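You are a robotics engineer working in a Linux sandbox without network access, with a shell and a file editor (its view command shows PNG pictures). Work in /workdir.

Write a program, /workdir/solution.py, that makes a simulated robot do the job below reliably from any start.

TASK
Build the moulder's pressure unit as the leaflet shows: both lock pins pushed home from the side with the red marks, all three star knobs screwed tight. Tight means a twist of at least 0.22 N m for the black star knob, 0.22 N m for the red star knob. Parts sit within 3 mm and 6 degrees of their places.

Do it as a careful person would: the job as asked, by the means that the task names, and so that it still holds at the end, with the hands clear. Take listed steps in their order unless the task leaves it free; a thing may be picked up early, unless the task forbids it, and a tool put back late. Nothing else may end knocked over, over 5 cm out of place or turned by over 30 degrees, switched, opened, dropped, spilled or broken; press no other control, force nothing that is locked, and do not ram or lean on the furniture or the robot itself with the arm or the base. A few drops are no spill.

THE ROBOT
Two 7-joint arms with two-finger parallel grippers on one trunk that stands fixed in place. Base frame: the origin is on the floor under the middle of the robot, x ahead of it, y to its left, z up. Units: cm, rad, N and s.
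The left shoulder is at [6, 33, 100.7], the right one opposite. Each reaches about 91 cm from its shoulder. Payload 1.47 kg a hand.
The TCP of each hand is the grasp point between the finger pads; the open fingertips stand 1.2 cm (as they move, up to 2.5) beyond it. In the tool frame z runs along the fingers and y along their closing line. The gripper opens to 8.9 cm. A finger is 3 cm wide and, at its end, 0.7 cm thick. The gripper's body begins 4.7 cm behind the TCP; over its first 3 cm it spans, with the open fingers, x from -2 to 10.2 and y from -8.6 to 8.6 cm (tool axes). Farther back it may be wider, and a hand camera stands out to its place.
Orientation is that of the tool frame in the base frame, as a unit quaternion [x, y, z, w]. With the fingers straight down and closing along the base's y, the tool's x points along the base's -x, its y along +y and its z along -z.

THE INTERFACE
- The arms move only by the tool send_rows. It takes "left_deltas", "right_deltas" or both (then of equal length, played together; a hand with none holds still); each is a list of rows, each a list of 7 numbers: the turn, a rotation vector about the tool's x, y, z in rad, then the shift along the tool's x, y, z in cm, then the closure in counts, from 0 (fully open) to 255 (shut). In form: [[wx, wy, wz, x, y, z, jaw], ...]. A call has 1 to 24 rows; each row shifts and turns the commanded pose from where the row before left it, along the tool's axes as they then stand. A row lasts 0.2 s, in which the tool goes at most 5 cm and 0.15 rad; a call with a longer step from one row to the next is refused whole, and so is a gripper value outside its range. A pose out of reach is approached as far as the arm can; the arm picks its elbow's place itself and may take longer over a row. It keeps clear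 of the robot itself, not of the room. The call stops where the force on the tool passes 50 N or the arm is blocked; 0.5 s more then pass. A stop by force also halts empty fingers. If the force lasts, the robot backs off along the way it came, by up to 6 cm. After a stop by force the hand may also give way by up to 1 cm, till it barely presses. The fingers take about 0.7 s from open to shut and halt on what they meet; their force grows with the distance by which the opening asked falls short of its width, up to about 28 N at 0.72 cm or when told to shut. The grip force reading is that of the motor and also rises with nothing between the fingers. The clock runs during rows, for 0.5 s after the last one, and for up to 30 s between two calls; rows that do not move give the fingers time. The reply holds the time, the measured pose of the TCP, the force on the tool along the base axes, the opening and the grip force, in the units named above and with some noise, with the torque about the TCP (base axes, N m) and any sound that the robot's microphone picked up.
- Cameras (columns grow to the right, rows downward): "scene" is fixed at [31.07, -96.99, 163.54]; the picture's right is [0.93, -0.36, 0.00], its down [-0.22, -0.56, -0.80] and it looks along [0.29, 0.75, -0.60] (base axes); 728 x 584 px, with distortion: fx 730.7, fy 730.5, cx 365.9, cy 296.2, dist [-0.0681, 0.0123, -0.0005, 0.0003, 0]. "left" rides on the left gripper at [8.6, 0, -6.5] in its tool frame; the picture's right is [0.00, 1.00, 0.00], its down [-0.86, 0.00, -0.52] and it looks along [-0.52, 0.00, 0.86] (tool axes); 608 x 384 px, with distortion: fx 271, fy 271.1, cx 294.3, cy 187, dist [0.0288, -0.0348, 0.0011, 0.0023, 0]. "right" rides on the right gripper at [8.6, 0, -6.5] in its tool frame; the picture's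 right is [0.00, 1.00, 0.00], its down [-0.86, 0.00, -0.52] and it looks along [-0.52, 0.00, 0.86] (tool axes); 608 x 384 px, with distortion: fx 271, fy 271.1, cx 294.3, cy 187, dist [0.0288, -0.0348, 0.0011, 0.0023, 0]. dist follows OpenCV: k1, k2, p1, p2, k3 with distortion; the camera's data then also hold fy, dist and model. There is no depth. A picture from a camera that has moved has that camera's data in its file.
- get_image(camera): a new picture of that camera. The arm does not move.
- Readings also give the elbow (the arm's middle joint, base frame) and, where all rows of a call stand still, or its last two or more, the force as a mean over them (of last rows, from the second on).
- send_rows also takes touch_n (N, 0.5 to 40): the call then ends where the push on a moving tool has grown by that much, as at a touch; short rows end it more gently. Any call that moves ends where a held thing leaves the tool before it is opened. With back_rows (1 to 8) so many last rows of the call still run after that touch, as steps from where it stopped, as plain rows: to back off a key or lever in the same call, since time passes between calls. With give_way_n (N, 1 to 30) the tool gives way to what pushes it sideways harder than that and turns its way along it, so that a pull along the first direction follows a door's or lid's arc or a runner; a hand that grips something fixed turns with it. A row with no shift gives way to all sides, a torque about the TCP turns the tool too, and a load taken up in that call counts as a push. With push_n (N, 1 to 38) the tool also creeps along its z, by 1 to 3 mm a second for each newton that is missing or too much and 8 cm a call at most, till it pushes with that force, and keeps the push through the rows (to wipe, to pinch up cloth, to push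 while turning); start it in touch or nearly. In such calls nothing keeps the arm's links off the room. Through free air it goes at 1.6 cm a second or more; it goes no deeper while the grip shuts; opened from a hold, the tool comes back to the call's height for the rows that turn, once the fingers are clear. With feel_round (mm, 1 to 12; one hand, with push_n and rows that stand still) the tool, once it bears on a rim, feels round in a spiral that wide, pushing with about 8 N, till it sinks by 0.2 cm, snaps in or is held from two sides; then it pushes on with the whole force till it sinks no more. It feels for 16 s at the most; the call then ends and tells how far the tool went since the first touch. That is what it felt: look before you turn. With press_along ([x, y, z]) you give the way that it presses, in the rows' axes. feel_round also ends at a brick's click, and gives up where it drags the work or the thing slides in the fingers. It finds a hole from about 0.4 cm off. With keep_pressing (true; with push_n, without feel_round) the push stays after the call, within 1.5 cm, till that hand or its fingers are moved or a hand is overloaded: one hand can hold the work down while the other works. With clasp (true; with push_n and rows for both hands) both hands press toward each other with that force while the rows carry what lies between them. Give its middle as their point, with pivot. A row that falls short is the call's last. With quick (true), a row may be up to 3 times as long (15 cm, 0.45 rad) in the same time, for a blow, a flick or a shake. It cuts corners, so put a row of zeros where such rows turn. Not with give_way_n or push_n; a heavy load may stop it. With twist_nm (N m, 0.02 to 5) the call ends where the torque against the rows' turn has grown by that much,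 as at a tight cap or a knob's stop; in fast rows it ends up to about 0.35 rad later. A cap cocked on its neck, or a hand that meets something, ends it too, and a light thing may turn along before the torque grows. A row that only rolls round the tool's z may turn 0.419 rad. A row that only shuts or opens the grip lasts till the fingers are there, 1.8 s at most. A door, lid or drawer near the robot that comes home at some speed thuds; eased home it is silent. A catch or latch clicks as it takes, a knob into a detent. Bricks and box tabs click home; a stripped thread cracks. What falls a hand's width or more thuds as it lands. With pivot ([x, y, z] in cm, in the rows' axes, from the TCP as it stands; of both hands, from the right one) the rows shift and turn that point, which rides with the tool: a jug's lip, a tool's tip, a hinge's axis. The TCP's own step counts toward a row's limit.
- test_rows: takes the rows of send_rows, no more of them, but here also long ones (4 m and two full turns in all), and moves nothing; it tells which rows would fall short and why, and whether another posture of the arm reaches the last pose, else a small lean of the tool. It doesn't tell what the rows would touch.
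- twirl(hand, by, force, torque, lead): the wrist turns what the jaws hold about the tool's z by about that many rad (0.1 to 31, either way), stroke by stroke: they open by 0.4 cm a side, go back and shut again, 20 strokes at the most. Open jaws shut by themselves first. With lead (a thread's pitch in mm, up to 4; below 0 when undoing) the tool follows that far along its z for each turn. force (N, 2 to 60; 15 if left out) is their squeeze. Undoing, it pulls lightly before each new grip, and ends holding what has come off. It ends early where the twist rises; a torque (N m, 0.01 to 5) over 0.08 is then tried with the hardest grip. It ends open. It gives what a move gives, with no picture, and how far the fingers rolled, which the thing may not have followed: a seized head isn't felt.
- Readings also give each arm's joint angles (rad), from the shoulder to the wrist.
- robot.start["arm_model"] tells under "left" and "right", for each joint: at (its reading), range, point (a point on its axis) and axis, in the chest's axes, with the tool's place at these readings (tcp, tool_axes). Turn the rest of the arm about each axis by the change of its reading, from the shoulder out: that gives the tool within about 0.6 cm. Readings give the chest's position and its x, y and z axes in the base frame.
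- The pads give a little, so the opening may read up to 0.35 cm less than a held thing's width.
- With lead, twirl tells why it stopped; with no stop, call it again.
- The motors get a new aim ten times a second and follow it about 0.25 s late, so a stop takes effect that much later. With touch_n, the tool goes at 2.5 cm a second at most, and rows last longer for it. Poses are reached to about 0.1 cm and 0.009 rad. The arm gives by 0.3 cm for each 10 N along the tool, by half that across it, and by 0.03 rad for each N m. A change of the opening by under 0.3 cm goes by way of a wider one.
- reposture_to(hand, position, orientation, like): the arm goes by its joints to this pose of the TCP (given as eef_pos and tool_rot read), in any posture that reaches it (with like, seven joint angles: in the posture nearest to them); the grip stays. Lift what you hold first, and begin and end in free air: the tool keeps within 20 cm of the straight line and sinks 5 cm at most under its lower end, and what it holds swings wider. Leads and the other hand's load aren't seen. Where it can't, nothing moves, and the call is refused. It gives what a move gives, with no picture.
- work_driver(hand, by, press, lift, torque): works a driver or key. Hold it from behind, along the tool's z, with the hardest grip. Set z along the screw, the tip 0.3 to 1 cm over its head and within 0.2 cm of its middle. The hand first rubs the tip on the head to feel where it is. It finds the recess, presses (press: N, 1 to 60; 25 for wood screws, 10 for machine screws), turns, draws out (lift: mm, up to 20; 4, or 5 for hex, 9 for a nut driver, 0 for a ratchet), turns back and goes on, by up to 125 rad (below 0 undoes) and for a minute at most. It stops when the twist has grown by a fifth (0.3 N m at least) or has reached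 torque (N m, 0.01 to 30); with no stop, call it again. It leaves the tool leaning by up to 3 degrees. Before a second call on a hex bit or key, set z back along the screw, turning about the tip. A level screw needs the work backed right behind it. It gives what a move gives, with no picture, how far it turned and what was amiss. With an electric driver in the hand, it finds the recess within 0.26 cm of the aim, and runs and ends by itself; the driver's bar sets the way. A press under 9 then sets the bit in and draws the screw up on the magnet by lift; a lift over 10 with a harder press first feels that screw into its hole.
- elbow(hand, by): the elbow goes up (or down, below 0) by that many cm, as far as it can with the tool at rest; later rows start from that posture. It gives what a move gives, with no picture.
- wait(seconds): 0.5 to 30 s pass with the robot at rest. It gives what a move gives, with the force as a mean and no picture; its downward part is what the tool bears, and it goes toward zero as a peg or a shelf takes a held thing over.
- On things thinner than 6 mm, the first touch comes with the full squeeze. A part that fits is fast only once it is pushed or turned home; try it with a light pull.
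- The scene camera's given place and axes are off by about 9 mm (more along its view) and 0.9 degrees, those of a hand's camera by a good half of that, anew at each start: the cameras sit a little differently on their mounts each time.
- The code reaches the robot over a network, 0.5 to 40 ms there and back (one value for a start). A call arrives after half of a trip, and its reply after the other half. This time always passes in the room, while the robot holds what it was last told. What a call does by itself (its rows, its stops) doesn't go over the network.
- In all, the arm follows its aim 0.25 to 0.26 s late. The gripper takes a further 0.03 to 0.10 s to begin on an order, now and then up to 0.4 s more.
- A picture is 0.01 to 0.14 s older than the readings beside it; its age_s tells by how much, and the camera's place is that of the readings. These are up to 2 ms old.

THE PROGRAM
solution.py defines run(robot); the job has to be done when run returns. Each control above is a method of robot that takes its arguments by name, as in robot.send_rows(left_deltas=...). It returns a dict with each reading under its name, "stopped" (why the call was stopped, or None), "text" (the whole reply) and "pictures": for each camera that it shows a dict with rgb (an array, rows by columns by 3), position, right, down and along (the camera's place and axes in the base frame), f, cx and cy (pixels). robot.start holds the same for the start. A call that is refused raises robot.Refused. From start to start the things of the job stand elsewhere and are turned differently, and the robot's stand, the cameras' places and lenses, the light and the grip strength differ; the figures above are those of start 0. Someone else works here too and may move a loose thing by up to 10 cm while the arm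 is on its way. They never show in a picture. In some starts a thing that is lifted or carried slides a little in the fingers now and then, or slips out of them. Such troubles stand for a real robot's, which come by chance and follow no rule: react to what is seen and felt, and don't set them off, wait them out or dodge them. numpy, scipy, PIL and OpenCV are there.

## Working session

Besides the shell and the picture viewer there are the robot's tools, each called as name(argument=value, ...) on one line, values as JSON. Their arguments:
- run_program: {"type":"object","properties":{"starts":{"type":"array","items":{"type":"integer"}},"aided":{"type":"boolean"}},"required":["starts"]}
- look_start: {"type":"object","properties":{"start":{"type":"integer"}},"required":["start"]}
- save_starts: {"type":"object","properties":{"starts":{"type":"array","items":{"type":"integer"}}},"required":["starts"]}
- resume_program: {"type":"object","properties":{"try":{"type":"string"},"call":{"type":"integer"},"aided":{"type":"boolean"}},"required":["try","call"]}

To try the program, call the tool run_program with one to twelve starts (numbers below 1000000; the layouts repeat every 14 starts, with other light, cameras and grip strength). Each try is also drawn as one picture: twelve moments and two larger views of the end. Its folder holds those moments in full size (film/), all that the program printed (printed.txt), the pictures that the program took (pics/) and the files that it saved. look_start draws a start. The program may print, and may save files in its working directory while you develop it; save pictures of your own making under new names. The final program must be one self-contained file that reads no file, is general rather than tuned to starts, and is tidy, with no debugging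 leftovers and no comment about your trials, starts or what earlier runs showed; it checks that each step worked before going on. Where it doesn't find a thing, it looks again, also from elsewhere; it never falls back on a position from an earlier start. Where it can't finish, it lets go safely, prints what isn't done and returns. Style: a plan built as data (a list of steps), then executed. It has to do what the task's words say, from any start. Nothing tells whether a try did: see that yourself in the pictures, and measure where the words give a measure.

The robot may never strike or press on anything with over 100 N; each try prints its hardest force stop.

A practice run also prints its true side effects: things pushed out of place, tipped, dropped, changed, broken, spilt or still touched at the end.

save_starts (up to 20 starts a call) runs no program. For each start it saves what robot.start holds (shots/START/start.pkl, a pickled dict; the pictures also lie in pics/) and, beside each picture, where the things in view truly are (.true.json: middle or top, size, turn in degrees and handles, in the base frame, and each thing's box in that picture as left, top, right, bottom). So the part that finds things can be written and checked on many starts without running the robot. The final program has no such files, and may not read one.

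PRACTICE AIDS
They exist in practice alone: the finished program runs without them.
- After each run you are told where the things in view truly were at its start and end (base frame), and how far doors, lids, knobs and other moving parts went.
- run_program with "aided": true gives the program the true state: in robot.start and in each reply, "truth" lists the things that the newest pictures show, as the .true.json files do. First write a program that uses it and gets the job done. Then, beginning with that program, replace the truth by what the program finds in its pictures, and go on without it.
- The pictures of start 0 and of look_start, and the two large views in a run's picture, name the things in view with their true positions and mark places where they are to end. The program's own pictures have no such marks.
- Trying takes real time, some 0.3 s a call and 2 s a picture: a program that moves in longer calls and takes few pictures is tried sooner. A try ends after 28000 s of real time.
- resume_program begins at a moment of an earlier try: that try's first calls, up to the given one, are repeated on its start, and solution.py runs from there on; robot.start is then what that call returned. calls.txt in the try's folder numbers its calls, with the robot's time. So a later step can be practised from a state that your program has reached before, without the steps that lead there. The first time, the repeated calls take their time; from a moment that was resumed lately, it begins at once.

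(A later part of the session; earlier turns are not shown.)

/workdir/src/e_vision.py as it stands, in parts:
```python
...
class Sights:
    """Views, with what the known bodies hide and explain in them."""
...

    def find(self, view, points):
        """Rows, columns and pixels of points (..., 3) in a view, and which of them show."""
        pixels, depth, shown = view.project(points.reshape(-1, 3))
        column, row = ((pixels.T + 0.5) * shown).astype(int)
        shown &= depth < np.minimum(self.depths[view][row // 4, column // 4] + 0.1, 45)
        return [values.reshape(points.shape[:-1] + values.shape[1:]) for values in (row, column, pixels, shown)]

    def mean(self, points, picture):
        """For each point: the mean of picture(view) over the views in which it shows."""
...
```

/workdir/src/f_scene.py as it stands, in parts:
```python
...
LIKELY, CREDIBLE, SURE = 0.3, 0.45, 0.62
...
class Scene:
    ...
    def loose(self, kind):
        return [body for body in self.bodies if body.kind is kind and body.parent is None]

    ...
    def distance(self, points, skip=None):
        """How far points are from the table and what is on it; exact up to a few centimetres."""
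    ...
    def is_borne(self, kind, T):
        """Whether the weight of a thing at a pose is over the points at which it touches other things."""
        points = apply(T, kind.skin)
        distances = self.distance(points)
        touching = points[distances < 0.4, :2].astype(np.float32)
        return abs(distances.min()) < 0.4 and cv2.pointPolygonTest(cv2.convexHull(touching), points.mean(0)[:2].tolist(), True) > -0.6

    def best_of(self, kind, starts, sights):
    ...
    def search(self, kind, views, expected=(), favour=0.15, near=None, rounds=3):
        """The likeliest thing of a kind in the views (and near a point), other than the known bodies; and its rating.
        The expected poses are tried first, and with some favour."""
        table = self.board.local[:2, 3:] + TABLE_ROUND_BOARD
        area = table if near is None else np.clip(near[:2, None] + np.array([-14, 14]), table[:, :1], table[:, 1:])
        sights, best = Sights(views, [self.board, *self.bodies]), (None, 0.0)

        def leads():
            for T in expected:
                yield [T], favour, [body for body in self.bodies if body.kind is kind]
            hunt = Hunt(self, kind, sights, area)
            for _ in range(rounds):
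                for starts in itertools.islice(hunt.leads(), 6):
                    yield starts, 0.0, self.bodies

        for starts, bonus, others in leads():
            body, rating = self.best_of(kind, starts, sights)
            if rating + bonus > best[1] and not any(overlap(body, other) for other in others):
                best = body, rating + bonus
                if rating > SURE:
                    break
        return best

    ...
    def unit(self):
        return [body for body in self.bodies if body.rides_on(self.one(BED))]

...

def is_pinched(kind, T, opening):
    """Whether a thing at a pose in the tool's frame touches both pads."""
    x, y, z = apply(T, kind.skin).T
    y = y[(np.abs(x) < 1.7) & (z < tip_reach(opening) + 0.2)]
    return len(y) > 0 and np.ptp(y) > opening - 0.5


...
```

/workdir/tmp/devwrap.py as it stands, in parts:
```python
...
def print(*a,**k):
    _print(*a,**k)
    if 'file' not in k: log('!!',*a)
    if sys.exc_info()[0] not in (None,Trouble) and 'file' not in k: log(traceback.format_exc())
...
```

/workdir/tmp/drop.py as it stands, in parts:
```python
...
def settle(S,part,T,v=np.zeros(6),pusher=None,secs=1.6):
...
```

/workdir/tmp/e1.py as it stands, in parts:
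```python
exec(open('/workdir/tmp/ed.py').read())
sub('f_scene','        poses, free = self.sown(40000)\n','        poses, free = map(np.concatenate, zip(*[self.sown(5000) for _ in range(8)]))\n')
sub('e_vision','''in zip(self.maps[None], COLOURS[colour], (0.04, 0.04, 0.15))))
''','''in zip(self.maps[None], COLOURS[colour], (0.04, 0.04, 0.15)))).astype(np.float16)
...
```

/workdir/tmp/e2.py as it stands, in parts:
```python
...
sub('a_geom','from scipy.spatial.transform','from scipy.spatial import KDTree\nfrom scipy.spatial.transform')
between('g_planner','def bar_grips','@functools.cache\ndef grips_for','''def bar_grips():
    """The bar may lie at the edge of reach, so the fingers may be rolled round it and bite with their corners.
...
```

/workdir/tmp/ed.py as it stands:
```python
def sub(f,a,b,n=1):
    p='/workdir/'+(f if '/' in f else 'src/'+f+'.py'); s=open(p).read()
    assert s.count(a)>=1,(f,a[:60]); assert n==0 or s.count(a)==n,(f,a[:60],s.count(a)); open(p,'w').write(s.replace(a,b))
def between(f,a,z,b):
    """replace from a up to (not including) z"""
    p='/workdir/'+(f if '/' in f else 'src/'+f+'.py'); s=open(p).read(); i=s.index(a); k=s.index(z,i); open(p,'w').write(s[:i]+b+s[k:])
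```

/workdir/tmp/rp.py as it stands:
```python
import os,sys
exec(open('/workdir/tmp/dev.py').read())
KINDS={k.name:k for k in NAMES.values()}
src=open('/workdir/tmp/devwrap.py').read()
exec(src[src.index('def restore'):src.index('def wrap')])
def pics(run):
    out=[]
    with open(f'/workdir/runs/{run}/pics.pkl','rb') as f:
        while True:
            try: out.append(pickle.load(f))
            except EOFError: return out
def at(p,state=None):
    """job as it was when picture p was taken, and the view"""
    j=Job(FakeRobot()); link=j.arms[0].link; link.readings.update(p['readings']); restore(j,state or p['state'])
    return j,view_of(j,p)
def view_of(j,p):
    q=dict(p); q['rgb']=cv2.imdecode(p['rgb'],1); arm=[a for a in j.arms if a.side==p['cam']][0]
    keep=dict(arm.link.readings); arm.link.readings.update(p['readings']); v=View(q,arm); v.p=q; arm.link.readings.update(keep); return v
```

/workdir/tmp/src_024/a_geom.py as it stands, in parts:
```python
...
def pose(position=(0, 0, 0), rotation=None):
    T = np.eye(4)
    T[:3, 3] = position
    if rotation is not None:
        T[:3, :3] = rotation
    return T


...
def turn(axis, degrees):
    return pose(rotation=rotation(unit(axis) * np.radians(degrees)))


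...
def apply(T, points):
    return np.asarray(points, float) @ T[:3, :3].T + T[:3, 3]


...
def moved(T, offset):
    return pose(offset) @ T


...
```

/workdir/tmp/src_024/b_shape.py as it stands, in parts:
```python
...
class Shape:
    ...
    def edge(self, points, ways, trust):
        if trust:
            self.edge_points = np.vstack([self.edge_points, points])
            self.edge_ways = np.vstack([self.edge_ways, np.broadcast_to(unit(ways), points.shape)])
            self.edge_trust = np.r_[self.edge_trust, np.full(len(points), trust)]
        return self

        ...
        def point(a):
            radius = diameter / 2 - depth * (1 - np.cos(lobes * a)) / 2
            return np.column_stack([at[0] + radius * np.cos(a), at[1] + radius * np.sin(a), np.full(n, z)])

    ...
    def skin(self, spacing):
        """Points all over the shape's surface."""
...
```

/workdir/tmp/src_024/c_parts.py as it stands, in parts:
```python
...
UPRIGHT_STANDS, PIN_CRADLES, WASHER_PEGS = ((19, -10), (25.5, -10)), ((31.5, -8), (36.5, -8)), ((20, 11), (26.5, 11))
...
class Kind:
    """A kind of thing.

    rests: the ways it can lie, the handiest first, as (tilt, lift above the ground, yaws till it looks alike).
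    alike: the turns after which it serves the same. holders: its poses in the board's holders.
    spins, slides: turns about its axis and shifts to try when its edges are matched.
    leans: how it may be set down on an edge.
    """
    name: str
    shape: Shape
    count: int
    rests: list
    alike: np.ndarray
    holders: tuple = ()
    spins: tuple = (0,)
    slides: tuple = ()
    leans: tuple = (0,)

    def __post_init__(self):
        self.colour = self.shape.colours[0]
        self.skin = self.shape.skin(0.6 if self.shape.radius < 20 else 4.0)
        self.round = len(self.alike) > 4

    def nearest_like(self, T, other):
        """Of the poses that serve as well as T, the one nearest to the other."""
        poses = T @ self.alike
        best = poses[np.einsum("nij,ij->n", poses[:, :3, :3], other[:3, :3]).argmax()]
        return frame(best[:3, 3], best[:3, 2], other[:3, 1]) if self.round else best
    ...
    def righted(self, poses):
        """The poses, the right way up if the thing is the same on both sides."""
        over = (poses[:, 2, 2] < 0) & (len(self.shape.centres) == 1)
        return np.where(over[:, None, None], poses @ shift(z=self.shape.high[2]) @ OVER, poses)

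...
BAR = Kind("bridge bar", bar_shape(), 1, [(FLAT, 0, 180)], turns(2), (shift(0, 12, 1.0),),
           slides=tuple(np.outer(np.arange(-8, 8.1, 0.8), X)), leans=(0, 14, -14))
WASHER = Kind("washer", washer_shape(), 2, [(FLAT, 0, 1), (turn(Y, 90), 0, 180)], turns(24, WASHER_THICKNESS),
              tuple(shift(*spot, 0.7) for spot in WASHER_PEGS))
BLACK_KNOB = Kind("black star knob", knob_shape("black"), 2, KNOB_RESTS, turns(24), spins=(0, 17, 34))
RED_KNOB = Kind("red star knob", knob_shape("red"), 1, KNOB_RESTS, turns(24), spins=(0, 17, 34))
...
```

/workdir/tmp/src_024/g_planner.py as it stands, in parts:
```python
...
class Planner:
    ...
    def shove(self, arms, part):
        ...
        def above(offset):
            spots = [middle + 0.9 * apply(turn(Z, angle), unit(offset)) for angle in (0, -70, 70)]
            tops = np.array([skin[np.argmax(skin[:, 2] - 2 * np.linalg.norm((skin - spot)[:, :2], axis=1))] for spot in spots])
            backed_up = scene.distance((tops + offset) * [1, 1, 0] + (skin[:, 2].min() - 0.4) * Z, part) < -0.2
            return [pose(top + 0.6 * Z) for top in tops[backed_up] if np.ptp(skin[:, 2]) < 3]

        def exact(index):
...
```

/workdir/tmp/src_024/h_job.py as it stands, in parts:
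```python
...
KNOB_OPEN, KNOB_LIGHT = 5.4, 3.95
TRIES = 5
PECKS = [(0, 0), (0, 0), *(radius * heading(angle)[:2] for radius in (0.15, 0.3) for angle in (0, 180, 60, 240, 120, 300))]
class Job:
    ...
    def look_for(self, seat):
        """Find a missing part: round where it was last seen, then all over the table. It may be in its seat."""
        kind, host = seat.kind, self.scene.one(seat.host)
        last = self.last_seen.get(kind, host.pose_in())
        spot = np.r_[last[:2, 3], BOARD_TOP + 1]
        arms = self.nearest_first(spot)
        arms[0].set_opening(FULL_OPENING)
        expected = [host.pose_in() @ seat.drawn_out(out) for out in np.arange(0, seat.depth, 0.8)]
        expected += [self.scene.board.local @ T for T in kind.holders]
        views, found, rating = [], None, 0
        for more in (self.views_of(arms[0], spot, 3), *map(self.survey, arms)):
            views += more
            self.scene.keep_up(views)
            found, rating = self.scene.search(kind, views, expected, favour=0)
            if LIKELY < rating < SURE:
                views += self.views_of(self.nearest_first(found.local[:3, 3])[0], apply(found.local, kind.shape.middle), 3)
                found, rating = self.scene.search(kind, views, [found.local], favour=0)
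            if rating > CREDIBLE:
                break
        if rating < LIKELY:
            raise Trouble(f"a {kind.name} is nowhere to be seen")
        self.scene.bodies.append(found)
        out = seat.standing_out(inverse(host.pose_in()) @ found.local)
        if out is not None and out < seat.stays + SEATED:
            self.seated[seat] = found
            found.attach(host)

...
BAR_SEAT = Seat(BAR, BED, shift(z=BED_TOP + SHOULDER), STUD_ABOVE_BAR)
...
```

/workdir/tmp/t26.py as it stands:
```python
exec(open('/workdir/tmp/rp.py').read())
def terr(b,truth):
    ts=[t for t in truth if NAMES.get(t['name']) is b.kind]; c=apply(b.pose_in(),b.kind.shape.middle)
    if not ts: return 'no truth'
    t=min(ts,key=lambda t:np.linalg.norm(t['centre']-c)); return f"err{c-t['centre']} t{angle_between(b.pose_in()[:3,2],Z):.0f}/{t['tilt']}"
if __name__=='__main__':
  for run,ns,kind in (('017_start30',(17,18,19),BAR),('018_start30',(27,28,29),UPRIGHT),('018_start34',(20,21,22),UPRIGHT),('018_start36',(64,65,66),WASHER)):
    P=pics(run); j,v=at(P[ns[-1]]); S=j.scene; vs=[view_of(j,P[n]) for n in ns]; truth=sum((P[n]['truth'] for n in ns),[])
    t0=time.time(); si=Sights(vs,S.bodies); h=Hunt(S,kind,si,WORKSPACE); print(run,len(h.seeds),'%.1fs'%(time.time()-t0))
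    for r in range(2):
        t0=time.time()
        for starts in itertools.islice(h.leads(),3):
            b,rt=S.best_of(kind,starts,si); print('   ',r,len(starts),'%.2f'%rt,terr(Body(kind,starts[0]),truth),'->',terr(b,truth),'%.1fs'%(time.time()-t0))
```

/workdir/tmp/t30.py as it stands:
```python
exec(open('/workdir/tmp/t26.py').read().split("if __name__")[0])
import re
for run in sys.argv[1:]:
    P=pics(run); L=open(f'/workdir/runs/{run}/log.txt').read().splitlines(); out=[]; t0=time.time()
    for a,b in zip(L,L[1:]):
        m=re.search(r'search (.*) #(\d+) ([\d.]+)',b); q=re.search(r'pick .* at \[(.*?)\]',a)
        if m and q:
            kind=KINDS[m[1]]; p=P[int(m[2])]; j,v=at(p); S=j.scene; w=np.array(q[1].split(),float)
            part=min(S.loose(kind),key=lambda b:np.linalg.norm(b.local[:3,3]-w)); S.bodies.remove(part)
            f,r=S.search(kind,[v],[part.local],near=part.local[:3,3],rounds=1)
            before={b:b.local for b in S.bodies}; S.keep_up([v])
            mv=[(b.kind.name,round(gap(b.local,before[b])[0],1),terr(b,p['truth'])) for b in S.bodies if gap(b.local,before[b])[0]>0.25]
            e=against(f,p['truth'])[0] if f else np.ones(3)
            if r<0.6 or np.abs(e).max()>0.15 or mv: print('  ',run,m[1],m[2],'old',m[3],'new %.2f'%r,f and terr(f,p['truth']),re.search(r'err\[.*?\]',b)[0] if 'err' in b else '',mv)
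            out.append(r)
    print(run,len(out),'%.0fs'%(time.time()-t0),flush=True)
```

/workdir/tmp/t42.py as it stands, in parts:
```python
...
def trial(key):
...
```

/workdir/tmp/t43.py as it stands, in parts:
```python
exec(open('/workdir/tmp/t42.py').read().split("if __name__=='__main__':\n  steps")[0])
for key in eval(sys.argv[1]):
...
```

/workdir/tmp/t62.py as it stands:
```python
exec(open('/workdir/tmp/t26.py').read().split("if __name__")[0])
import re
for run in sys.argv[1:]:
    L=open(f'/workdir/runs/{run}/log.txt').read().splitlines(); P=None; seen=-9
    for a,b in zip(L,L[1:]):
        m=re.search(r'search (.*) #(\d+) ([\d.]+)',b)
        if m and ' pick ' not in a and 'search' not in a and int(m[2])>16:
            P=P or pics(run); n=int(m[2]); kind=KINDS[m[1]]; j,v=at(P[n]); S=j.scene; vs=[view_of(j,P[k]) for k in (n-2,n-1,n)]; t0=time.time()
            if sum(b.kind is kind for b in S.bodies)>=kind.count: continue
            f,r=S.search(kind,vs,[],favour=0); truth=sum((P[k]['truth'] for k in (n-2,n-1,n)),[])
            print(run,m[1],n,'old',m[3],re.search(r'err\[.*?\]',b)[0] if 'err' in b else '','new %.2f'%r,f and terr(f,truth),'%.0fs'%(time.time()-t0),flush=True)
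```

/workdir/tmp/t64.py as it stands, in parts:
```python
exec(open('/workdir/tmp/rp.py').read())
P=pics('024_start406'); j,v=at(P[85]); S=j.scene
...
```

```bash
cd /workdir; export OMP_NUM_THREADS=1 OPENBLAS_NUM_THREADS=1; cat > tmp/e70.py <<'E'
exec(open('/workdir/tmp/ed.py').read())
# bore
sub('c_parts','''    leans: how it may be set down on an edge.
''','''    leans: how it may be set down on an edge. bore: the width of a hole along its axis that its shape leaves out.
''')
sub('c_parts','''    leans: tuple = (0,)

''','''    leans: tuple = (0,)
    bore: float = 0.0

''')
sub('c_parts','''        self.skin = self.shape.skin(0.6 if self.shape.radius < 20 else 4.0)
''','''        skin = self.shape.skin(0.6 if self.shape.radius < 20 else 4.0)
        self.skin = skin[np.linalg.norm(skin[:, :2], axis=1) >= self.bore / 2]
''')
sub('c_parts','''for spot in WASHER_PEGS))
BLACK''','''for spot in WASHER_PEGS), bore=0.87)
BLACK''')
# twins
sub('e_vision','''    def find(self, view, points):
''','''    def disregard(self, bodies):
        """Count nothing as shown at the pixels where these bodies are seen."""
        for view, depths in self.depths.items():
            depths[np.isfinite(depths) & (view.depths(bodies) <= depths)] = 0

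    def find(self, view, points):
''')
sub('f_scene','''        sights, best = Sights(views, [self.board, *self.bodies]), (None, 0.0)

''','''        sights, best = Sights(views, [self.board, *self.bodies]), (None, 0.0)
        twins = [body for body in self.bodies if body.kind is kind]
        sights.disregard(twins)

''')
sub('f_scene','''yield [T], favour, [body for body in self.bodies if body.kind is kind]''','''yield [T], favour, twins''')
# look_for
sub('h_job','''                found, rating = self.scene.search(kind, views, [found.local], favour=0)
            if rating > CREDIBLE:
                break
''','''                found, rating = self.scene.search(kind, views, [found.local], favour=0)
                expected += [found.local] if found else []
            if rating > SURE:
                break
''')
sub('h_job','TRIES = 5','TRIES = 7')
E
python tmp/e70.py; cat tmp/dev.py | head -40; (python tmp/t62.py 024_start400 024_start401 024_start402 024_start403 024_start404 024_start405 > tmp/o62a.txt 2>&1 &  python tmp/t62.py 024_start406 024_start408 024_start409 024_start410 024_start411 > tmp/o62b.txt 2>&1; wait); cat tmp/o62a.txt tmp/o62b.txt | cut -c1-200
```

```text
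import pickle,sys,glob,time,os
os.environ.setdefault('OMP_NUM_THREADS','1')
for f in sorted(glob.glob('/workdir/src/*.py')): exec(compile(open(f).read(),f,'exec'))
np.set_printoptions(precision=2,suppress=True,linewidth=170)
RUNS={int(r.split('start')[1])%14:r for r in sorted(glob.glob('/workdir/runs/01[34]_start*'))}
START0=pickle.load(open('/workdir/shots/0/start.pkl','rb'))
class FakeRobot:
    start=START0
    class Refused(Exception): pass
def arms():
    link=Link(FakeRobot()); return link,{s:Arm(link,s) for s in('left','right')}
def load(run,link=None,A=None):
    if A is None: link,A=arms()
    P=pickle.load(open(run+'/pics.pkl','rb')); V=[]
    for p in P:
        if p['cam'] not in A: V.append(None); continue
        link.readings[p['cam']+'_opening']=p['open'+p['cam']]
        link.readings[p['cam']+'_eef_pos']=np.array(p['position'])-np.column_stack([p['right'],p['down'],p['along']])@CAMERA[:3,:3].T@CAMERA[:3,3]
        v=View(p,A[p['cam']]); v.tag=p['tag']; v.p=p; V.append(v)
    truth={}
    for p in P:
        for t in p.get('truth') or []: truth[t['name'],tuple(np.round(t['centre']))]=t
    return A,V,list(truth.values())
def draw(v,seen,bodies=(),s=2):
    im=cv2.resize(v.p['rgb'][...,::-1],None,fx=s,fy=s,interpolation=cv2.INTER_CUBIC)
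    for b in seen:
        for u in v.edges(b,bodies)[1]: cv2.circle(im,tuple(np.round(((u+.5)*s-.5)*16).astype(int)),14,(0,255,255),-1,cv2.LINE_AA,4)
    return im
def sheet(ims,cols=3,out='/workdir/tmp/a.png'):
    ims=list(ims)
    while len(ims)%cols: ims.append(ims[0]*0)
    cv2.imwrite(out,np.vstack([np.hstack(ims[i:i+cols]) for i in range(0,len(ims),cols)]))
NAMES={'moulder bed':BED,'side guide':GUIDE,'bridge upright':UPRIGHT,'lock pin':PIN,'nylon washer':WASHER,'pressure plate':PLATE,'gap sleeve':SLEEVE,'bridge bar':BAR,'black star knob':BLACK_KNOB,'red star knob':RED_KNOB,'blue parts board':BOARD}
def against(body,truth):
    T=body.pose_in(); P=apply(T,body.kind.skin); c=apply(T,body.kind.shape.middle)
    ts=[t for t in truth if NAMES.get(t['name']) is body.kind]
    if not ts: return np.full(3,9.),0,0,0
    t=min(ts,key=lambda t:np.linalg.norm(t['centre']-c)); e=c-t['centre']
    tilt=angle_between(T[:3,2],Z); yaw=(yaw_of(T)-t['yaw']+90)%180-90
    if body.kind in(PIN,SLEEVE,WASHER,BLACK_KNOB,RED_KNOB): yaw=0
024_start400 lock pin 33 old 0.67 err[ 0.05 -0.02  0.04] new 0.67 err[ 0.05 -0.01  0.08] t65/115 2s
024_start400 side guide 61 old 0.92 err[0.08 0.04 0.06] new 0.92 err[0.08 0.04 0.08] t89/90 2s
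024_start400 washer 88 old 0.79 err[-0.04  0.04  0.08] new 0.79 err[-0.04  0.04  0.07] t0/0 2s
024_start401 side guide 43 old 0.15 err[-2.43  1.6   1.42] new 0.03 err[ 2.41 -0.3   1.85] t90/0 3s
024_start401 side guide 63 old 0.53 err[-0.04 -0.16  1.69] new 0.22 err[-0.04 -0.16  1.77] t89/0 6s
024_start401 side guide 72 old 0.35 err[-0.07  0.27  1.74] new 0.22 err[-0.04 -0.19  1.82] t90/0 6s
024_start401 side guide 95 old 0.55 err[-0.03 -0.16  1.7 ] new 0.33 err[-0.02 -0.16  1.79] t89/0 6s
024_start402 lock pin 36 old 0.72 err[ 0.01 -0.03 -0.03] new 0.71 err[ 0.01 -0.03 -0.03] t116/66 2s
024_start402 bridge bar 65 old 0.85 err[ 0.    0.05 -0.02] new 0.85 err[ 0.    0.05 -0.02] t3/3 2s
024_start402 bridge bar 69 old 0.84 err[0.01 0.   0.01] new 0.91 err[0.01 0.   0.01] t0/180 2s
024_start402 bridge bar 73 old 0.90 err[ 0.05 -0.04  0.03] new 0.90 err[ 0.05 -0.04  0.03] t0/180 2s
024_start402 bridge bar 77 old 0.90 err[0.08 0.02 0.01] new 0.83 err[0.08 0.02 0.01] t0/180 2s
024_start402 bridge bar 81 old 0.81 err[0.01 0.01 0.06] new 0.79 err[0.01 0.01 0.06] t21/159 2s
024_start402 bridge bar 85 old 0.82 err[ 0.02 -0.06  0.09] new 0.82 err[ 0.02 -0.05  0.09] t25/155 2s
024_start402 bridge bar 89 old 0.84 err[-0.03 -0.04  0.07] new 0.84 err[-0.03 -0.04  0.07] t21/160 2s
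024_start402 bridge bar 93 old 0.82 err[ 0.04 -0.04 -0.01] new 0.82 err[ 0.04 -0.04 -0.01] t27/154 4s
024_start402 bridge bar 97 old 0.81 err[-0.04 -0.02  0.1 ] new 0.81 err[-0.04 -0.02  0.1 ] t22/159 2s
024_start402 bridge bar 101 old 0.82 err[ 0.03 -0.03 -0.03] new 0.82 err[ 0.03 -0.03 -0.03] t23/157 2s
024_start402 bridge bar 105 old 0.48 err[ 0.03  1.54 -0.03] new 0.80 err[ 0.03 -0.05 -0.01] t22/158 2s
024_start402 bridge bar 112 old 0.80 err[-0.01 -0.02  0.  ] new 0.80 err[-0.01 -0.02  0.01] t23/157 2s
024_start402 bridge bar 116 old 0.39 err[-0.31  0.64  0.22] new 0.78 err[ 0.01 -0.    0.07] t30/150 2s
024_start402 bridge bar 123 old 0.80 err[ 0.01 -0.05 -0.03] new 0.82 err[ 0.01 -0.05 -0.03] t22/158 7s
024_start402 bridge bar 127 old 0.90 err[ 0.06 -0.03  0.03] new 0.90 err[ 0.06 -0.03  0.03] t1/180 2s
024_start402 bridge bar 131 old 0.89 err[0.04 0.03 0.04] new 0.89 err[0.04 0.03 0.04] t0/180 2s
024_start402 bridge bar 135 old 0.84 err[-0.03 -0.02  0.05] new 0.82 err[-0.03 -0.02  0.05] t25/156 2s
024_start402 bridge bar 139 old 0.78 err[-0.04 -0.05  0.03] new 0.78 err[-0.04 -0.05  0.03] t22/158 7s
024_start402 bridge bar 143 old 0.81 err[ 0.04 -0.04  0.06] new 0.83 err[ 0.04 -0.04  0.06] t26/154 2s
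024_start402 bridge bar 147 old 0.82 err[ 0.02 -0.02  0.02] new 0.82 err[ 0.02 -0.02  0.02] t28/152 7s
024_start402 bridge bar 151 old 0.51 err[-0.01 10.02  0.02] new 0.51 err[ 0.   10.02  0.  ] t23/157 8s
024_start402 bridge bar 158 old 0.89 err[-0.03 -0.06  0.03] new 0.89 err[-0.03 -0.06  0.03] t1/180 2s
024_start402 bridge bar 162 old 0.90 err[0.   0.   0.05] new 0.89 err[-0.    0.    0.05] t0/180 2s
024_start402 bridge bar 166 old 0.86 err[0.01 0.04 0.02] new 0.88 err[0.01 0.04 0.02] t1/180 2s
024_start402 washer 186 old 0.74 err[-0.07  0.06 -0.22] new 0.75 err[-0.06  0.01 -0.15] t32/137 2s
024_start403 upright 23 old 0.44 err[ 0.   -0.16  0.05] new 0.68 err[-0.05 -0.02 -0.03] t76/75 2s
024_start403 lock pin 45 old 0.72 err[ 0.   -0.05  0.03] new 0.72 err[ 0.   -0.04  0.04] t96/84 2s
024_start403 side guide 89 old 0.89 err[-0.04 -0.05  0.03] new 0.89 err[-0.04 -0.05  0.03] t2/0 2s
024_start403 side guide 93 old 0.79 err[ 0.02 -0.05  0.05] new 0.79 err[ 0.02 -0.05  0.05] t0/0 2s
024_start403 washer 120 old 0.44 err[-0.02  0.13  0.37] new 0.61 err[-0.    0.02  0.06] t47/48 6s
024_start403 washer 127 old 0.69 err[ 0.04  0.11 -0.03] new 0.69 err[0.05 0.04 0.04] t52/49 1s
024_start404 side guide 41 old 0.79 err[-0.03 -0.02  0.02] new 0.79 err[-0.03 -0.02  0.02] t0/0 2s
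024_start404 washer 75 old 0.77 err[0.02 0.03 0.08] new 0.30 err[-18.49   8.18  -9.88] t56/0 4s
024_start405 bridge bar 19 old 0.79 err[ 0.04 -0.04 -0.07] new 0.79 err[ 0.04 -0.04 -0.07] t3/3 2s
024_start405 pressure plate 64 old 0.75 err[ 0.07 -0.01 -0.06] new 0.75 err[ 0.07 -0.01 -0.06] t6/6 2s
024_start405 washer 81 old 0.67 err[-0.03 -0.02 -0.01] new 0.64 err[-0.03 -0.01 -0.02] t31/34 1s
024_start405 washer 85 old 0.73 err[-0.03 -0.06  0.04] new 0.35 err[  3.12 -15.68  -4.07] t58/0 5s
024_start405 black star knob 93 old 0.56 err[ 0.11 -0.04 -0.01] new 0.55 err[-0.01 -0.03 -0.02] t180/180 9s
024_start406 side guide 52 old 0.76 err[ 0.01  0.05 -0.03] new 0.76 err[ 0.01  0.05 -0.03] t11/11 2s
024_start406 bridge bar 76 old 0.71 err[-0.03  0.    0.05] new 0.40 err[19.28  6.02  0.17] t47/0 11s
024_start406 washer 80 old 0.83 err[-0.03 -0.01  0.09] new 0.85 err[-0.03 -0.01  0.08] t0/0 1s
024_start406 washer 88 old 0.78 err[ 0.   -0.01  0.09] new 0.75 err[ 0.   -0.01  0.09] t0/0 2s
024_start406 washer 96 old 0.74 err[-0.03 -0.03  0.07] new 0.74 err[-0.03 -0.03  0.07] t0/0 2s
024_start408 lock pin 33 old 0.69 err[ 0.07  0.05 -0.04] new 0.69 err[0.08 0.05 0.04] t96/84 2s
024_start408 gap sleeve 57 old 0.69 err[0.02 0.09 0.  ] new 0.70 err[0.02 0.09 0.01] t0/180 2s
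024_start409 bridge bar 19 old 0.86 err[-0.04 -0.05 -0.03] new 0.86 err[-0.04 -0.05 -0.02] t3/3 2s
024_start409 gap sleeve 74 old 0.77 err[ 0.02 -0.01  0.02] new 0.77 err[ 0.02 -0.01 -0.02] t90/90 2s
024_start409 black star knob 104 old 0.67 err[0.08 0.07 0.05] new 0.67 err[0.08 0.07 0.04] t180/180 2s
024_start410 upright 25 old 0.66 err[ 0.03 -0.02 -0.04] new 0.62 err[ 0.    0.05 -0.07] t92/90 2s
024_start410 gap sleeve 78 old 0.75 err[-0.04 -0.05  0.01] new 0.74 err[-0.04 -0.05  0.  ] t0/0 2s
024_start410 washer 94 old 0.78 err[ 0.02 -0.03  0.05] new 0.78 err[ 0.02 -0.03  0.04] t0/0 2s
024_start410 red star knob 114 old 0.66 err[-0.01 -0.08 -0.08] new 0.08 err[-7.31  2.01 -8.82] t72/0 9s
024_start411 upright 23 old 0.80 err[ 0.04 -0.04 -0.04] new 0.80 err[ 0.04 -0.05 -0.04] t76/76 1s
024_start411 lock pin 38 old 0.74 err[0.01 0.01 0.24] new 0.71 err[-0.02 -0.    0.03] t96/84 1s
024_start411 bridge bar 67 old 0.84 err[ 0.01 -0.   -0.05] new 0.84 err[ 0.01 -0.   -0.05] t3/3 2s
024_start411 washer 77 old 0.77 err[-0.04  0.    0.05] new 0.31 err[-5.13 16.74 -9.74] t91/0 4s
024_start411 black star knob 85 old 0.79 err[-0.16  0.02  0.05] new 0.78 err[-0.   -0.03  0.06] t0/0 2s
```

```bash
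cd /workdir; export OMP_NUM_THREADS=1 OPENBLAS_NUM_THREADS=1; cat > tmp/e71.py <<'E'
exec(open('/workdir/tmp/ed.py').read())
sub('g_planner','''            backed_up = scene.distance((tops + offset) * [1, 1, 0] + (skin[:, 2].min() - 0.4) * Z, part) < -0.2
            return [pose(top + 0.6 * Z) for top in tops[backed_up] if np.ptp(skin[:, 2]) < 3]
''','''            borne = skin[scene.distance((skin + offset) * [1, 1, 0] + (skin[:, 2].min() - 0.4) * Z, part) < -0.2]
            return [pose(top + 0.6 * Z) for top in tops if np.ptp(skin[:, 2]) < 3 and is_over(top, borne, 0.05)]
''')
sub('f_scene','''        touching = points[distances < 0.4, :2].astype(np.float32)
        return abs(distances.min()) < 0.4 and cv2.pointPolygonTest(cv2.convexHull(touching), points.mean(0)[:2].tolist(), True) > -0.6
''','''        return abs(distances.min()) < 0.4 and is_over(points.mean(0), points[distances < 0.4], 0.6)
''')
sub('f_scene','''def is_pinched(''','''def is_over(point, feet, margin):
    """Whether a point, seen from above, lies among the feet or within a margin of them."""
    return len(feet) > 0 and cv2.pointPolygonTest(cv2.convexHull(feet[:, :2].astype(np.float32)), point[:2].tolist(), True) > -margin


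def is_pinched(''')
E
python tmp/e71.py; ls -t tmp/t6*.py tmp/t5*.py | head -8; grep -n "bridge bar\|shove" runs/024_start402/log.txt | cut -c1-170 | sed -n 1,24p; sed -n 1,60p tmp/drop.py
```

```text
tmp/t64.py
tmp/t63.py
tmp/t62.py
tmp/t61.py
tmp/t60.py
tmp/t59.py
tmp/t56.py
tmp/t58.py
3:[49 60s] == 1 lay the bridge bar ready real 294
164:[347 516s] == 10 put on the bridge bar real 1208
165:[347 516s]  pick bridge bar left 5.5 at [81.53 14.43 76.  ] (10,-9 h-84) (10,-9 h-93)
166:[353 526s]   search bridge bar #62 0.91 (array([81.5 , 14.51, 75.99]), 'err[-0.01  0.01 -0.01] t1/0 y-0.0')
170:[372 555s]   search bridge bar #65 0.85 (array([81.61, 26.42, 75.68]), 'err[ 0.    0.05 -0.02] t3/3 y0.5')
171:[372 555s]  pick bridge bar left 2.4 at [81.61 26.42 75.68] (23,-9 h-85) (20,-9 h-72)
172:[377 566s]   search bridge bar #66 0.90 (array([81.54, 26.4 , 75.73]), 'err[-0.08  0.03  0.03] t4/3 y0.5')
179:[387 579s] !! put on the bridge bar: injected drop
180:[388 580s] !! The bridge bar has left the fingers.
181:[399 596s]   search bridge bar #69 0.84 (array([83.81, 11.7 , 76.01]), 'err[0.01 0.   0.01] t0/180 y0.2')
182:[399 596s]  shove push bridge bar right 6.8 at [83.81 11.7  76.01] by [ 0.33  2.78 -0.  ] (20,-19 h-23)
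183:[405 616s]   search bridge bar #70 0.98 (array([83.79, 11.56, 76.07]), 'err[-0.01 -0.13  0.07] t1/180 y0.3')
184:[410 624s]   shoved
185:[422 640s]   search bridge bar #73 0.90 (array([83.95, 12.96, 76.03]), 'err[ 0.05 -0.04  0.03] t0/180 y0.1')
186:[422 640s]  shove push bridge bar left 6.8 at [83.95 12.96 76.03] by [-0.06 -2.8   0.  ] (20,9 h1)
187:[427 655s]   search bridge bar #74 1.01 (array([83.97, 12.97, 76.06]), 'err[ 0.07 -0.03  0.06] t1/180 y0.0')
188:[432 663s]   shoved
189:[444 681s]   search bridge bar #77 0.90 (array([83.98, 11.42, 76.01]), 'err[0.08 0.02 0.01] t0/180 y0.4')
190:[444 681s]  shove push bridge bar right 7.0 at [83.98 11.42 76.01] by [0.32 2.78 0.  ] (20,-19 h-23)
191:[449 698s]   search bridge bar #78 0.99 (array([83.97, 11.3 , 76.09]), 'err[ 0.08 -0.1   0.09] t1/180 y0.3')
192:[454 706s]   shoved
193:[466 722s]   search bridge bar #81 0.81 (array([87.13, 12.51, 74.6 ]), 'err[0.01 0.01 0.06] t21/159 y0.1')
194:[466 722s]  shove press bridge bar left 7.3 at [87.13 12.51 74.6 ] by [-1.71  1.04 -0.6 ] (35,0 h-6)
195:[471 734s]   search bridge bar #82 0.93 (array([87.12, 12.5 , 74.62]), 'err[ 0.01 -0.01  0.09] t22/159 y0.1')
# own little drop simulation from the measured shapes, for offline planner tests
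exec(open('/workdir/tmp/t11.py').read().split('def cdesc')[0])
import mujoco
def geoms(shape,extra=''):
    o=''
    for c,h,r in zip(shape.centres/100,shape.halves/100,shape.round):
        o+=f'<geom type="cylinder" size="{h[0]} {h[2]}" pos="{c[0]} {c[1]} {c[2]}" {extra}/>' if r else f'<geom type="box" size="{h[0]} {h[1]} {h[2]}" pos="{c[0]} {c[1]} {c[2]}" {extra}/>'
    return o
def at_(T):
    q=Rotation.from_matrix(T[:3,:3]).as_quat(); p=T[:3,3]/100
    return f'pos="{p[0]} {p[1]} {p[2]}" quat="{q[3]} {q[0]} {q[1]} {q[2]}"'
def settle(S,part,T,v=np.zeros(6),pusher=None,secs=1.6):
    st=''.join(f'<body {at_(b.pose_in())}>{geoms(b.kind.shape)}</body>' for b in [S.board,*S.bodies] if b is not part)
    pu='' if pusher is None else f'<body mocap="true" {at_(pusher[1][0])}>{geoms(pusher[0])}</body>'
    m=mujoco.MjModel.from_xml_string(f'''<mujoco><option timestep="0.001" cone="elliptic"/><default><geom friction="0.6 0.002 0.0002" condim="6" solref="0.004 0.7" density="2000"/></default>
    <worldbody><geom type="box" size=".4 .65 .05" pos=".905 {S.board.local[1,3]/100} .69"/>{st}<body {at_(T)}><freejoint/>{geoms(part.kind.shape)}</body>{pu}</worldbody></mujoco>''')
    d=mujoco.MjData(m); d.qvel[:]=v
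    if pusher is not None:
        for a,b in zip(pusher[1],pusher[1][1:]):
            n=int(200*max(gap(a,b)[0],.5))
            for k in range(n):
                P=blend(a,b,(k+1)/n); d.mocap_pos[0]=P[:3,3]/100; d.mocap_quat[0]=np.roll(Rotation.from_matrix(P[:3,:3]).as_quat(),1); mujoco.mj_step(m,d)
        d.mocap_pos[0,2]=3
    mujoco.mj_step(m,d,int(secs*1000))
    return pose(d.qpos[:3]*100,Rotation.from_quat(np.roll(d.qpos[3:7],-1)).as_matrix())
def stage(L,upto):
    A,S=scene_of(L); seated={}
    for st in PLAN[2:upto]:
        seat=st.arguments[0]; p=S.loose(seat.kind)[0]; p.parent=S.one(seat.host); p.local=seat.drawn_out(-KNOB_THREAD*('knob' in seat.kind.name))
    return A,S,PLAN[upto].arguments[0]
def dropped(L,upto,seed):
    A,S,seat=stage(L,upto); R=np.random.default_rng([L,upto,seed]); part=S.loose(seat.kind)[0]
    goal=part.kind.nearest_like(moved(S.locate(seat)[0],-(seat.depth-seat.short)*S.locate(seat)[1]),part.local)
    s=np.clip(R.uniform(-.25,1.4),0,1); T=moved(blend(part.local,goal,s),np.r_[R.normal(size=2)*(0.3+2*s*(1-s)),0])
    while S.distance(apply(T,part.kind.skin),part).min()<(2.8 if 0<s<1 else 0.5): T=moved(T,.5*Z)
    T=moved(T,R.uniform(0,6)*Z); way=unit((goal-part.local)[:3,3]*[1,1,0])
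    part.local=settle(S,part,T,np.r_[way*R.uniform(0,.2)*(0<s<1),R.normal(size=3)*R.choice([1,4,8])]); return A,S,seat,part
if __name__=='__main__':
    out={}
    for upto in range(2,16):
        for L in range(14):
            for seed in range(3): A,S,seat,part=dropped(L,upto,seed); out[L,upto,seed]=part.local
        Ts=np.array([T for k,T in out.items() if k[1]==upto]); print(PLAN[upto].name,'off',(Ts[:,2,3]<70).sum(),'tilts',np.histogram(angle_between(Ts[:,:3,2],Z),[0,3,20,70,110,160,181])[0],'z',np.histogram(Ts[:,2,3],[70,75.2,77,79,82,99])[0],flush=True)
    pickle.dump(out,open('/workdir/tmp/drops.pkl','wb'))
```

```bash
cd /workdir; export OMP_NUM_THREADS=1 OPENBLAS_NUM_THREADS=1; cat > tmp/t65.py <<'E'
exec(open('/workdir/tmp/t42.py').read().split("if __name__=='__main__':\n  steps")[0])
_stage=stage
exec(open('/workdir/tmp/rp.py').read().replace("exec(open('/workdir/tmp/dev.py').read())",""))
P=pics('024_start402')
def case(key):
    j,v=at(P[key[0]]); S=j.scene; part=S.loose(BAR)[0]; part.local=BAR.righted(part.local[None])[0]
    return {a.side:a for a in j.arms},S,BAR_SEAT,part
for n in eval(sys.argv[1]):
    t0=time.time(); print(n,trial((n,)),'%.0fs'%(time.time()-t0),flush=True)
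E
(timeout 500 python tmp/t65.py '[70,82,94]' > tmp/oa.txt 2>&1 & timeout 500 python tmp/t65.py '[128,136,159]' > tmp/ob.txt 2>&1; wait); cat tmp/oa.txt tmp/ob.txt
```

```text
70 (False, 'bed[-1.1 13.3  1.5] x84 t0 r6.8w0.1g0.0 SHOVE bed[-2.5 14.9  0.9] x85 t22 r7.9w0.1g0.0 SHOVE bed[-4.  15.6  0.7] x86 t21 l8.5w0.1g0.0 SHOVE bed[-4.1 14.3  1. ] x85 t22 r7.5w0.1g0.0 SHOVE bed[-5.6 15.2  0.8] x86 t19 l8.0w0.1g0.0 SHOVE bed[-5.7 13.7  1.2] x84 t22 l6.0w0.1g0.0P SHOVE bed[-7.4 14.4  1. ] x85 t22 LOOP') 17s
82 (False, 'bed[-2.  16.8  0.1] x87 t21 l7.3w0.1g0.0P SHOVE bed[-3.1 19.1 -0.5] x90 t0 l8.6w0.1g0.0P SHOVE bed[-5.7 17.6 -0.5] x88 t0 l8.1w0.1g0.0P SHOVE bed[-8.7 17.4 -0.5] x88 t0 l7.8w0.1g0.0P SHOVE bed[-10.7  17.3  -0.5] x88 t0 l7.6w0.1g0.0P SHOVE bed[-12.7  17.2  -0.5] x88 t0 l7.5w0.1g0.0P SHOVE bed[-14.7  17.1  -0.5] x88 t0 LOOP') 5s
94 (False, 'bed[-4.7 16.2  0.2] x87 t27 l7.0w0.1g0.0P SHOVE bed[-6.5 18.2 -0.5] x89 t0 l8.0w0.1g0.0P SHOVE bed[-8.2 17.2 -0.5] x88 t0 l7.7w0.1g0.0P SHOVE bed[-10.2  17.1  -0.5] x88 t0 l7.5w0.1g0.0P SHOVE bed[-12.2  17.   -0.5] x88 t0 l7.4w0.1g0.0P SHOVE bed[-14.2  16.9  -0.5] x88 t0 l7.3w0.1g0.0P SHOVE bed[-16.2  16.9  -0.5] x88 t0 LOOP') 5s
128 (True, 'bed[-19.4  15.    0.5] x86 t1 l5.8w0.1g0.0P SHOVE bed[-21.2  14.    0.5] x85 t0 l5.7w0.1g0.0P SHOVE bed[-23.2  14.    0.5] x85 t0 l4.1w0.1g0.0P SHOVE bed[-26.7   7.9   0.5] x79 t0 l2.7w3.3g1.1') 3s
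136 (False, 'bed[-24.4  15.9   0.1] x87 t25 l6.2w0.1g0.0P SHOVE bed[-22.7  17.3  -0.5] x88 t0 l7.4w0.1g0.0P SHOVE bed[-20.7  17.3  -0.5] x88 t0 l7.4w0.1g0.0P SHOVE bed[-22.7  17.2  -0.5] x88 t0 l7.4w0.1g0.0P SHOVE bed[-20.7  17.2  -0.5] x88 t0 l7.4w0.1g0.0P SHOVE bed[-22.7  17.2  -0.5] x88 t0 l7.4w0.1g0.0P SHOVE bed[-20.7  17.2  -0.5] x88 t0 LOOP') 5s
159 (True, 'bed[-23.3  14.8   0.5] x86 t1 l4.2w0.1g0.0P SHOVE bed[-26.8   8.8   0.5] x80 t0 l0.8w0.1g0.0P SHOVE bed[-30.3   2.7   0.5] x74 t0 l0.8w3.3g1.1') 2s
```

```bash
cd /workdir; export OMP_NUM_THREADS=1 OPENBLAS_NUM_THREADS=1; cat > tmp/e72.py <<'E'
exec(open('/workdir/tmp/ed.py').read())
sub('g_planner','''            spots = [middle + 0.9 * apply(turn(Z, angle), unit(offset)) for angle in (0, -70, 70)]
''','''            spots = [middle + 0.9 * apply(turn(Z, angle), unit(offset)) for angle in (0, -70, 70)]
            spots += [middle + along * np.r_[lengthwise, 0] for along in (-5.5, 5.5) if part.kind is BAR]
''')
E
python tmp/e72.py
cat > tmp/t66.py <<'E'
exec(open('/workdir/tmp/t65.py').read().split("for n in eval")[0])
def case(key):
    j,v=at(P[70]); S=j.scene; part=S.loose(BAR)[0]; part.local=BAR.righted(part.local[None])[0]
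    part.local=settle(S,part,moved(part.local,(key[0],key[1],0.2)))
    return {a.side:a for a in j.arms},S,BAR_SEAT,part
for n in eval(sys.argv[1]):
    t0=time.time(); print(n,trial(n),'%.0fs'%(time.time()-t0),flush=True)
E
(timeout 500 python tmp/t66.py '[(-.4,0),(-.8,2),(-1.3,-2)]' > tmp/oa.txt 2>&1 & timeout 500 python tmp/t66.py '[(-.5,-4),(-.5,4),(-1.5,0)]' > tmp/ob.txt 2>&1; wait); cat tmp/oa.txt tmp/ob.txt
```

```text
(-0.4, 0) (True, 'bed[-1.1 12.9  1.5] x83 t0 l8.0w3.3g1.1') 1s
(-0.8, 2) (True, 'bed[-3.1 12.4  1.5] x83 t0 l5.1w3.3g1.1') 1s
(-1.3, -2) (True, 'bed[ 0.9 12.   1.5] x83 t0 l6.0w3.3g1.1') 1s
(-0.5, -4) (True, 'bed[ 2.9 12.9  1.5] x83 t5 l8.2w3.3g1.1') 1s
(-0.5, 4) (True, 'bed[-5.1 12.7  1.5] x83 t0 l5.0w3.3g1.1') 1s
(-1.5, 0) (True, 'bed[-1.1 11.8  1.5] x82 t0 l7.4w3.3g1.1') 1s
```

```bash
cd /workdir; export OMP_NUM_THREADS=1 OPENBLAS_NUM_THREADS=1; python - <<'E'
exec(open('/workdir/tmp/ed.py').read())
sub('g_planner','''            spots += [middle + along * np.r_[lengthwise, 0] for along in (-5.5, 5.5) if part.kind is BAR]
''','')
E
(DROPS=drops2 timeout 3000 python tmp/t42.py '[11,9]' 'range(12)' > tmp/oa.txt 2>&1 & DROPS=drops2 timeout 3000 python tmp/t42.py '[12]' 'range(12)' > tmp/ob.txt 2>&1; wait); cat tmp/oa.txt tmp/ob.txt | cut -c1-250
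```

```text
Still running in the background as job /tmp/bash_jobs.1000/db4295d6108a (pid 11970).
```

```bash
cat /tmp/bash_jobs.1000/db4295d6108a/stdout
```

```text
    (5, 11, 3) bed[15.1 -5.1  0.3] x81 t0 l6.2w0.1g0.0P SHOVE bed[16.6 -3.8  0.3] x82 t0 l6.8w0.1g0.0P SHOVE bed[16.6 -5.8  0.3] x83 t0 l6.7w0.1g0.0P SHOVE bed[16.6 -3.8  0.3] x82 t0 l6.8w0.1g0.0P SHOVE bed[16.6 -5.8  0.3] x83 t0 l6.7w0.1g0.0P SHOVE 
    (10, 11, 11) bed[10.3 -6.4  1.1] x64 t2 NONE 2s
put on washer 1 ok 133 fail 2 via 10 shove 17 202s
    (5, 9, 0) bed[ 8.1 -2.8  3.6] x73 t79 NONE 1s
put on the gap sleeve ok 155 fail 1 via 50 shove 16 907s
    (3, 12, 3) bed[-17.3   1.1   0.3] x84 t0 NONE 3s
    (12, 12, 9) bed[-7.6 -0.5  2.6] x69 t61 NONE 4s
    (13, 12, 5) bed[-7.7 -1.3  2.5] x64 t57 NONE 4s
put on washer 2 ok 138 fail 3 via 6 shove 25 193s
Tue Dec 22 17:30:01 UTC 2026
```

```bash
cd /workdir; export OMP_NUM_THREADS=1 OPENBLAS_NUM_THREADS=1; (timeout 560 python tmp/t30.py 024_start400 024_start403 024_start404 024_start405 024_start406 024_start408 024_start409 024_start410 024_start411 > tmp/oa.txt 2>&1 & timeout 560 python tmp/t28.py 'range(14)' > tmp/ob.txt 2>&1; wait); cat tmp/oa.txt tmp/ob.txt | cut -c1-220
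```

```text
   024_start400 side guide 51 old 0.93 new 0.93 err[-0.01 -0.01 -0.  ] t0/0 err[-0.01 -0.01 -0.  ] [('side guide', np.float64(12.7), 'err[-0.01 -0.01 -0.01] t0/0')]
   024_start400 side guide 62 old 0.46 new 0.46 err[-2.19  0.62  0.04] t90/90 err[-2.19  0.62  0.04] []
   024_start400 red star knob 112 old 0.67 new 0.67 err[ 0.15  0.06 -0.04] t180/180 err[ 0.15  0.06 -0.04] []
024_start400 22 10s
   024_start403 washer 124 old 0.52 new 0.35 err[ 8.9   9.94 -0.37] t60/0 err[-0.   0.   0.5] []
   024_start403 washer 128 old 0.79 new 0.79 err[ 0.02 -0.05  0.26] t46/49 err[ 0.02 -0.05  0.26] []
   024_start403 red star knob 148 old 0.90 new 0.90 err[0.04 0.09 0.17] t0/0 err[0.04 0.09 0.17] []
024_start403 22 6s
024_start404 16 3s
024_start405 19 7s
   024_start406 red star knob 113 old 0.97 new 0.97 err[0.15 0.09 0.04] t1/0 err[0.15 0.09 0.04] []
024_start406 20 4s
024_start408 16 4s
   024_start409 red star knob 122 old 0.88 new 0.88 err[ 0.15 -0.05  0.16] t0/0 err[ 0.15 -0.05  0.16] []
024_start409 20 5s
024_start410 18 4s
   024_start411 lock pin 39 old 0.95 new 0.95 err[ 0.01 -0.01  0.21] t92/84 err[ 0.01 -0.01  0.21] []
024_start411 18 4s
0 21s n 15 bad []
1 19s n 15 bad []
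2 26s n 15 bad []
3 21s n 15 bad []
4 18s n 15 bad []
5 31s n 15 bad []
      upright 0.41 err[-9.32 -9.33 -1.22] t170/0  borne [ 51.12 -25.34  84.14]
      upright 0.36 err[-9.26 -6.83 -0.91] t166/0   [ 51.15 -21.93  84.38]
      upright 0.53 err[-0.02 -0.03  0.05] t0/0 flat borne 
6 24s n 15 bad [('side guide', 'err[-0.2   0.42 -0.35] t93/0')]
      side guide 0.78 err[-0.2   0.42 -0.35] t93/0  borne [52.22 26.25 75.8 ]
      upright 0.36 err[-9.19 56.55 -1.92] t138/0   [51.04 48.64 82.2 ]
      upright 0.46 err[-8.81 -6.09 -0.56] t16/0  borne [ 49.67 -16.02  74.6 ]
  MISSING side guide [([53.5, 25.8, 76.1], 0), ([58.3, 47.4, 76.1], 0)] [('0.78', 'err[-0.2   0.42 -0.35] t93/0'), ('0.75', 'err[0.02 0.04 0.04] t1/0')]
7 32s n 15 bad []
      upright 0.40 err[-9.19 46.51 -2.34] t50/0   [49.41 34.89 74.5 ]
      upright 0.42 err[-9.15 47.38 -2.2 ] t138/0   [50.91 35.19 81.92]
      upright 0.39 err[-9.39 47.49 -3.39] t119/0   [50.37 36.44 79.38]
      upright 0.55 err[-8.83 46.91 -0.48] t15/0  borne [49.48 32.21 74.65]
8 21s n 15 bad []
9 21s n 15 bad []
10 31s n 15 bad []
11 22s n 15 bad []
12 28s n 15 bad []
      upright 0.40 err[32.47 24.78 -4.67] t98/0  borne [91.12 20.41 76.24]
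      upright 0.37 err[-9.08 43.51 -0.15] t17/0   [49.47 35.25 75.04]
      upright 0.60 err[-9.16 42.28 -0.53] t21/0  borne [49.41 34.39 74.76]
      upright 0.36 err[-9.33  2.71 -1.34] t170/0  borne [ 51.03 -13.54  84.03]
13 25s n 15 bad []
      upright 0.37 err[29.99 -2.07 -4.4 ] t87/0  borne [ 89.85 -21.8   75.51]
      upright 0.60 err[-9.2  47.29 -0.42] t14/0  borne [49.36 33.68 74.7 ]
```

```bash
cd /workdir; export OMP_NUM_THREADS=1 OPENBLAS_NUM_THREADS=1; cat tmp/t28.py; cat > tmp/t67.py <<'E'
exec(open('/workdir/tmp/t28.py').read().split('for L in')[0])
E
```

```text
exec(open('/workdir/tmp/dev.py').read())
KINDS={k.name:k for k in NAMES.values()}
def terr(b,truth):
    ts=[t for t in truth if NAMES.get(t['name']) is b.kind]; c=apply(b.pose_in(),b.kind.shape.middle)
    t=min(ts,key=lambda t:np.linalg.norm(t['centre']-c)); return np.linalg.norm(c-t['centre']),f"err{c-t['centre']} t{angle_between(b.pose_in()[:3,2],Z):.0f}/{t['tilt']}"
for L in eval(sys.argv[1]):
    A,V,truth=load(RUNS[L]); S=Scene(); T0=time.time(); bo,bs,cams=pickle.load(open(f'/workdir/tmp/old_scenes/scene{L}.pkl','rb'))
    for s,a in A.items(): a.camera.local=cams[s]
    S.board=Body(BOARD,bo); S.bodies=[Body(BED,bs[0][1])]; vs=[v for v in V if v.tag=='survey']
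    old=S.best_of; rows=[]
    def best_of(kind,starts,si):
        b,r=old(kind,starts,si); d,s=terr(b,truth); rows.append((kind.name,r,d,s,S.lies_flat(kind,b.local),S.is_borne(kind,b.local),b.local[:3,3])); return b,r
    S.best_of=best_of; S.add_parts(vs)
    print(L,'%.0fs'%(time.time()-T0),'n',len(S.bodies),'bad',[(b.kind.name,terr(b,truth)[1]) for b in S.bodies[1:] if terr(b,truth)[0]>0.25],flush=True)
    for n,r,d,s,f,bn,p in rows:
        if (d<0.5 and (r<0.55 or not bn)) or (d>=0.5 and r>0.35): print('     ',n,'%.2f'%r,s,'flat'*int(f),'borne'*int(bn),p if d>.5 else '')
    for k in PARTS:
        if sum(b.kind is k and terr(b,truth)[0]<0.25 for b in S.bodies)<k.count: print('  MISSING',k.name,[(t['centre'],t['tilt']) for t in truth if NAMES.get(t['name']) is k],[('%.2f'%r,s) for n,r,d,s,*_ in rows if n==k.name][:8])
```

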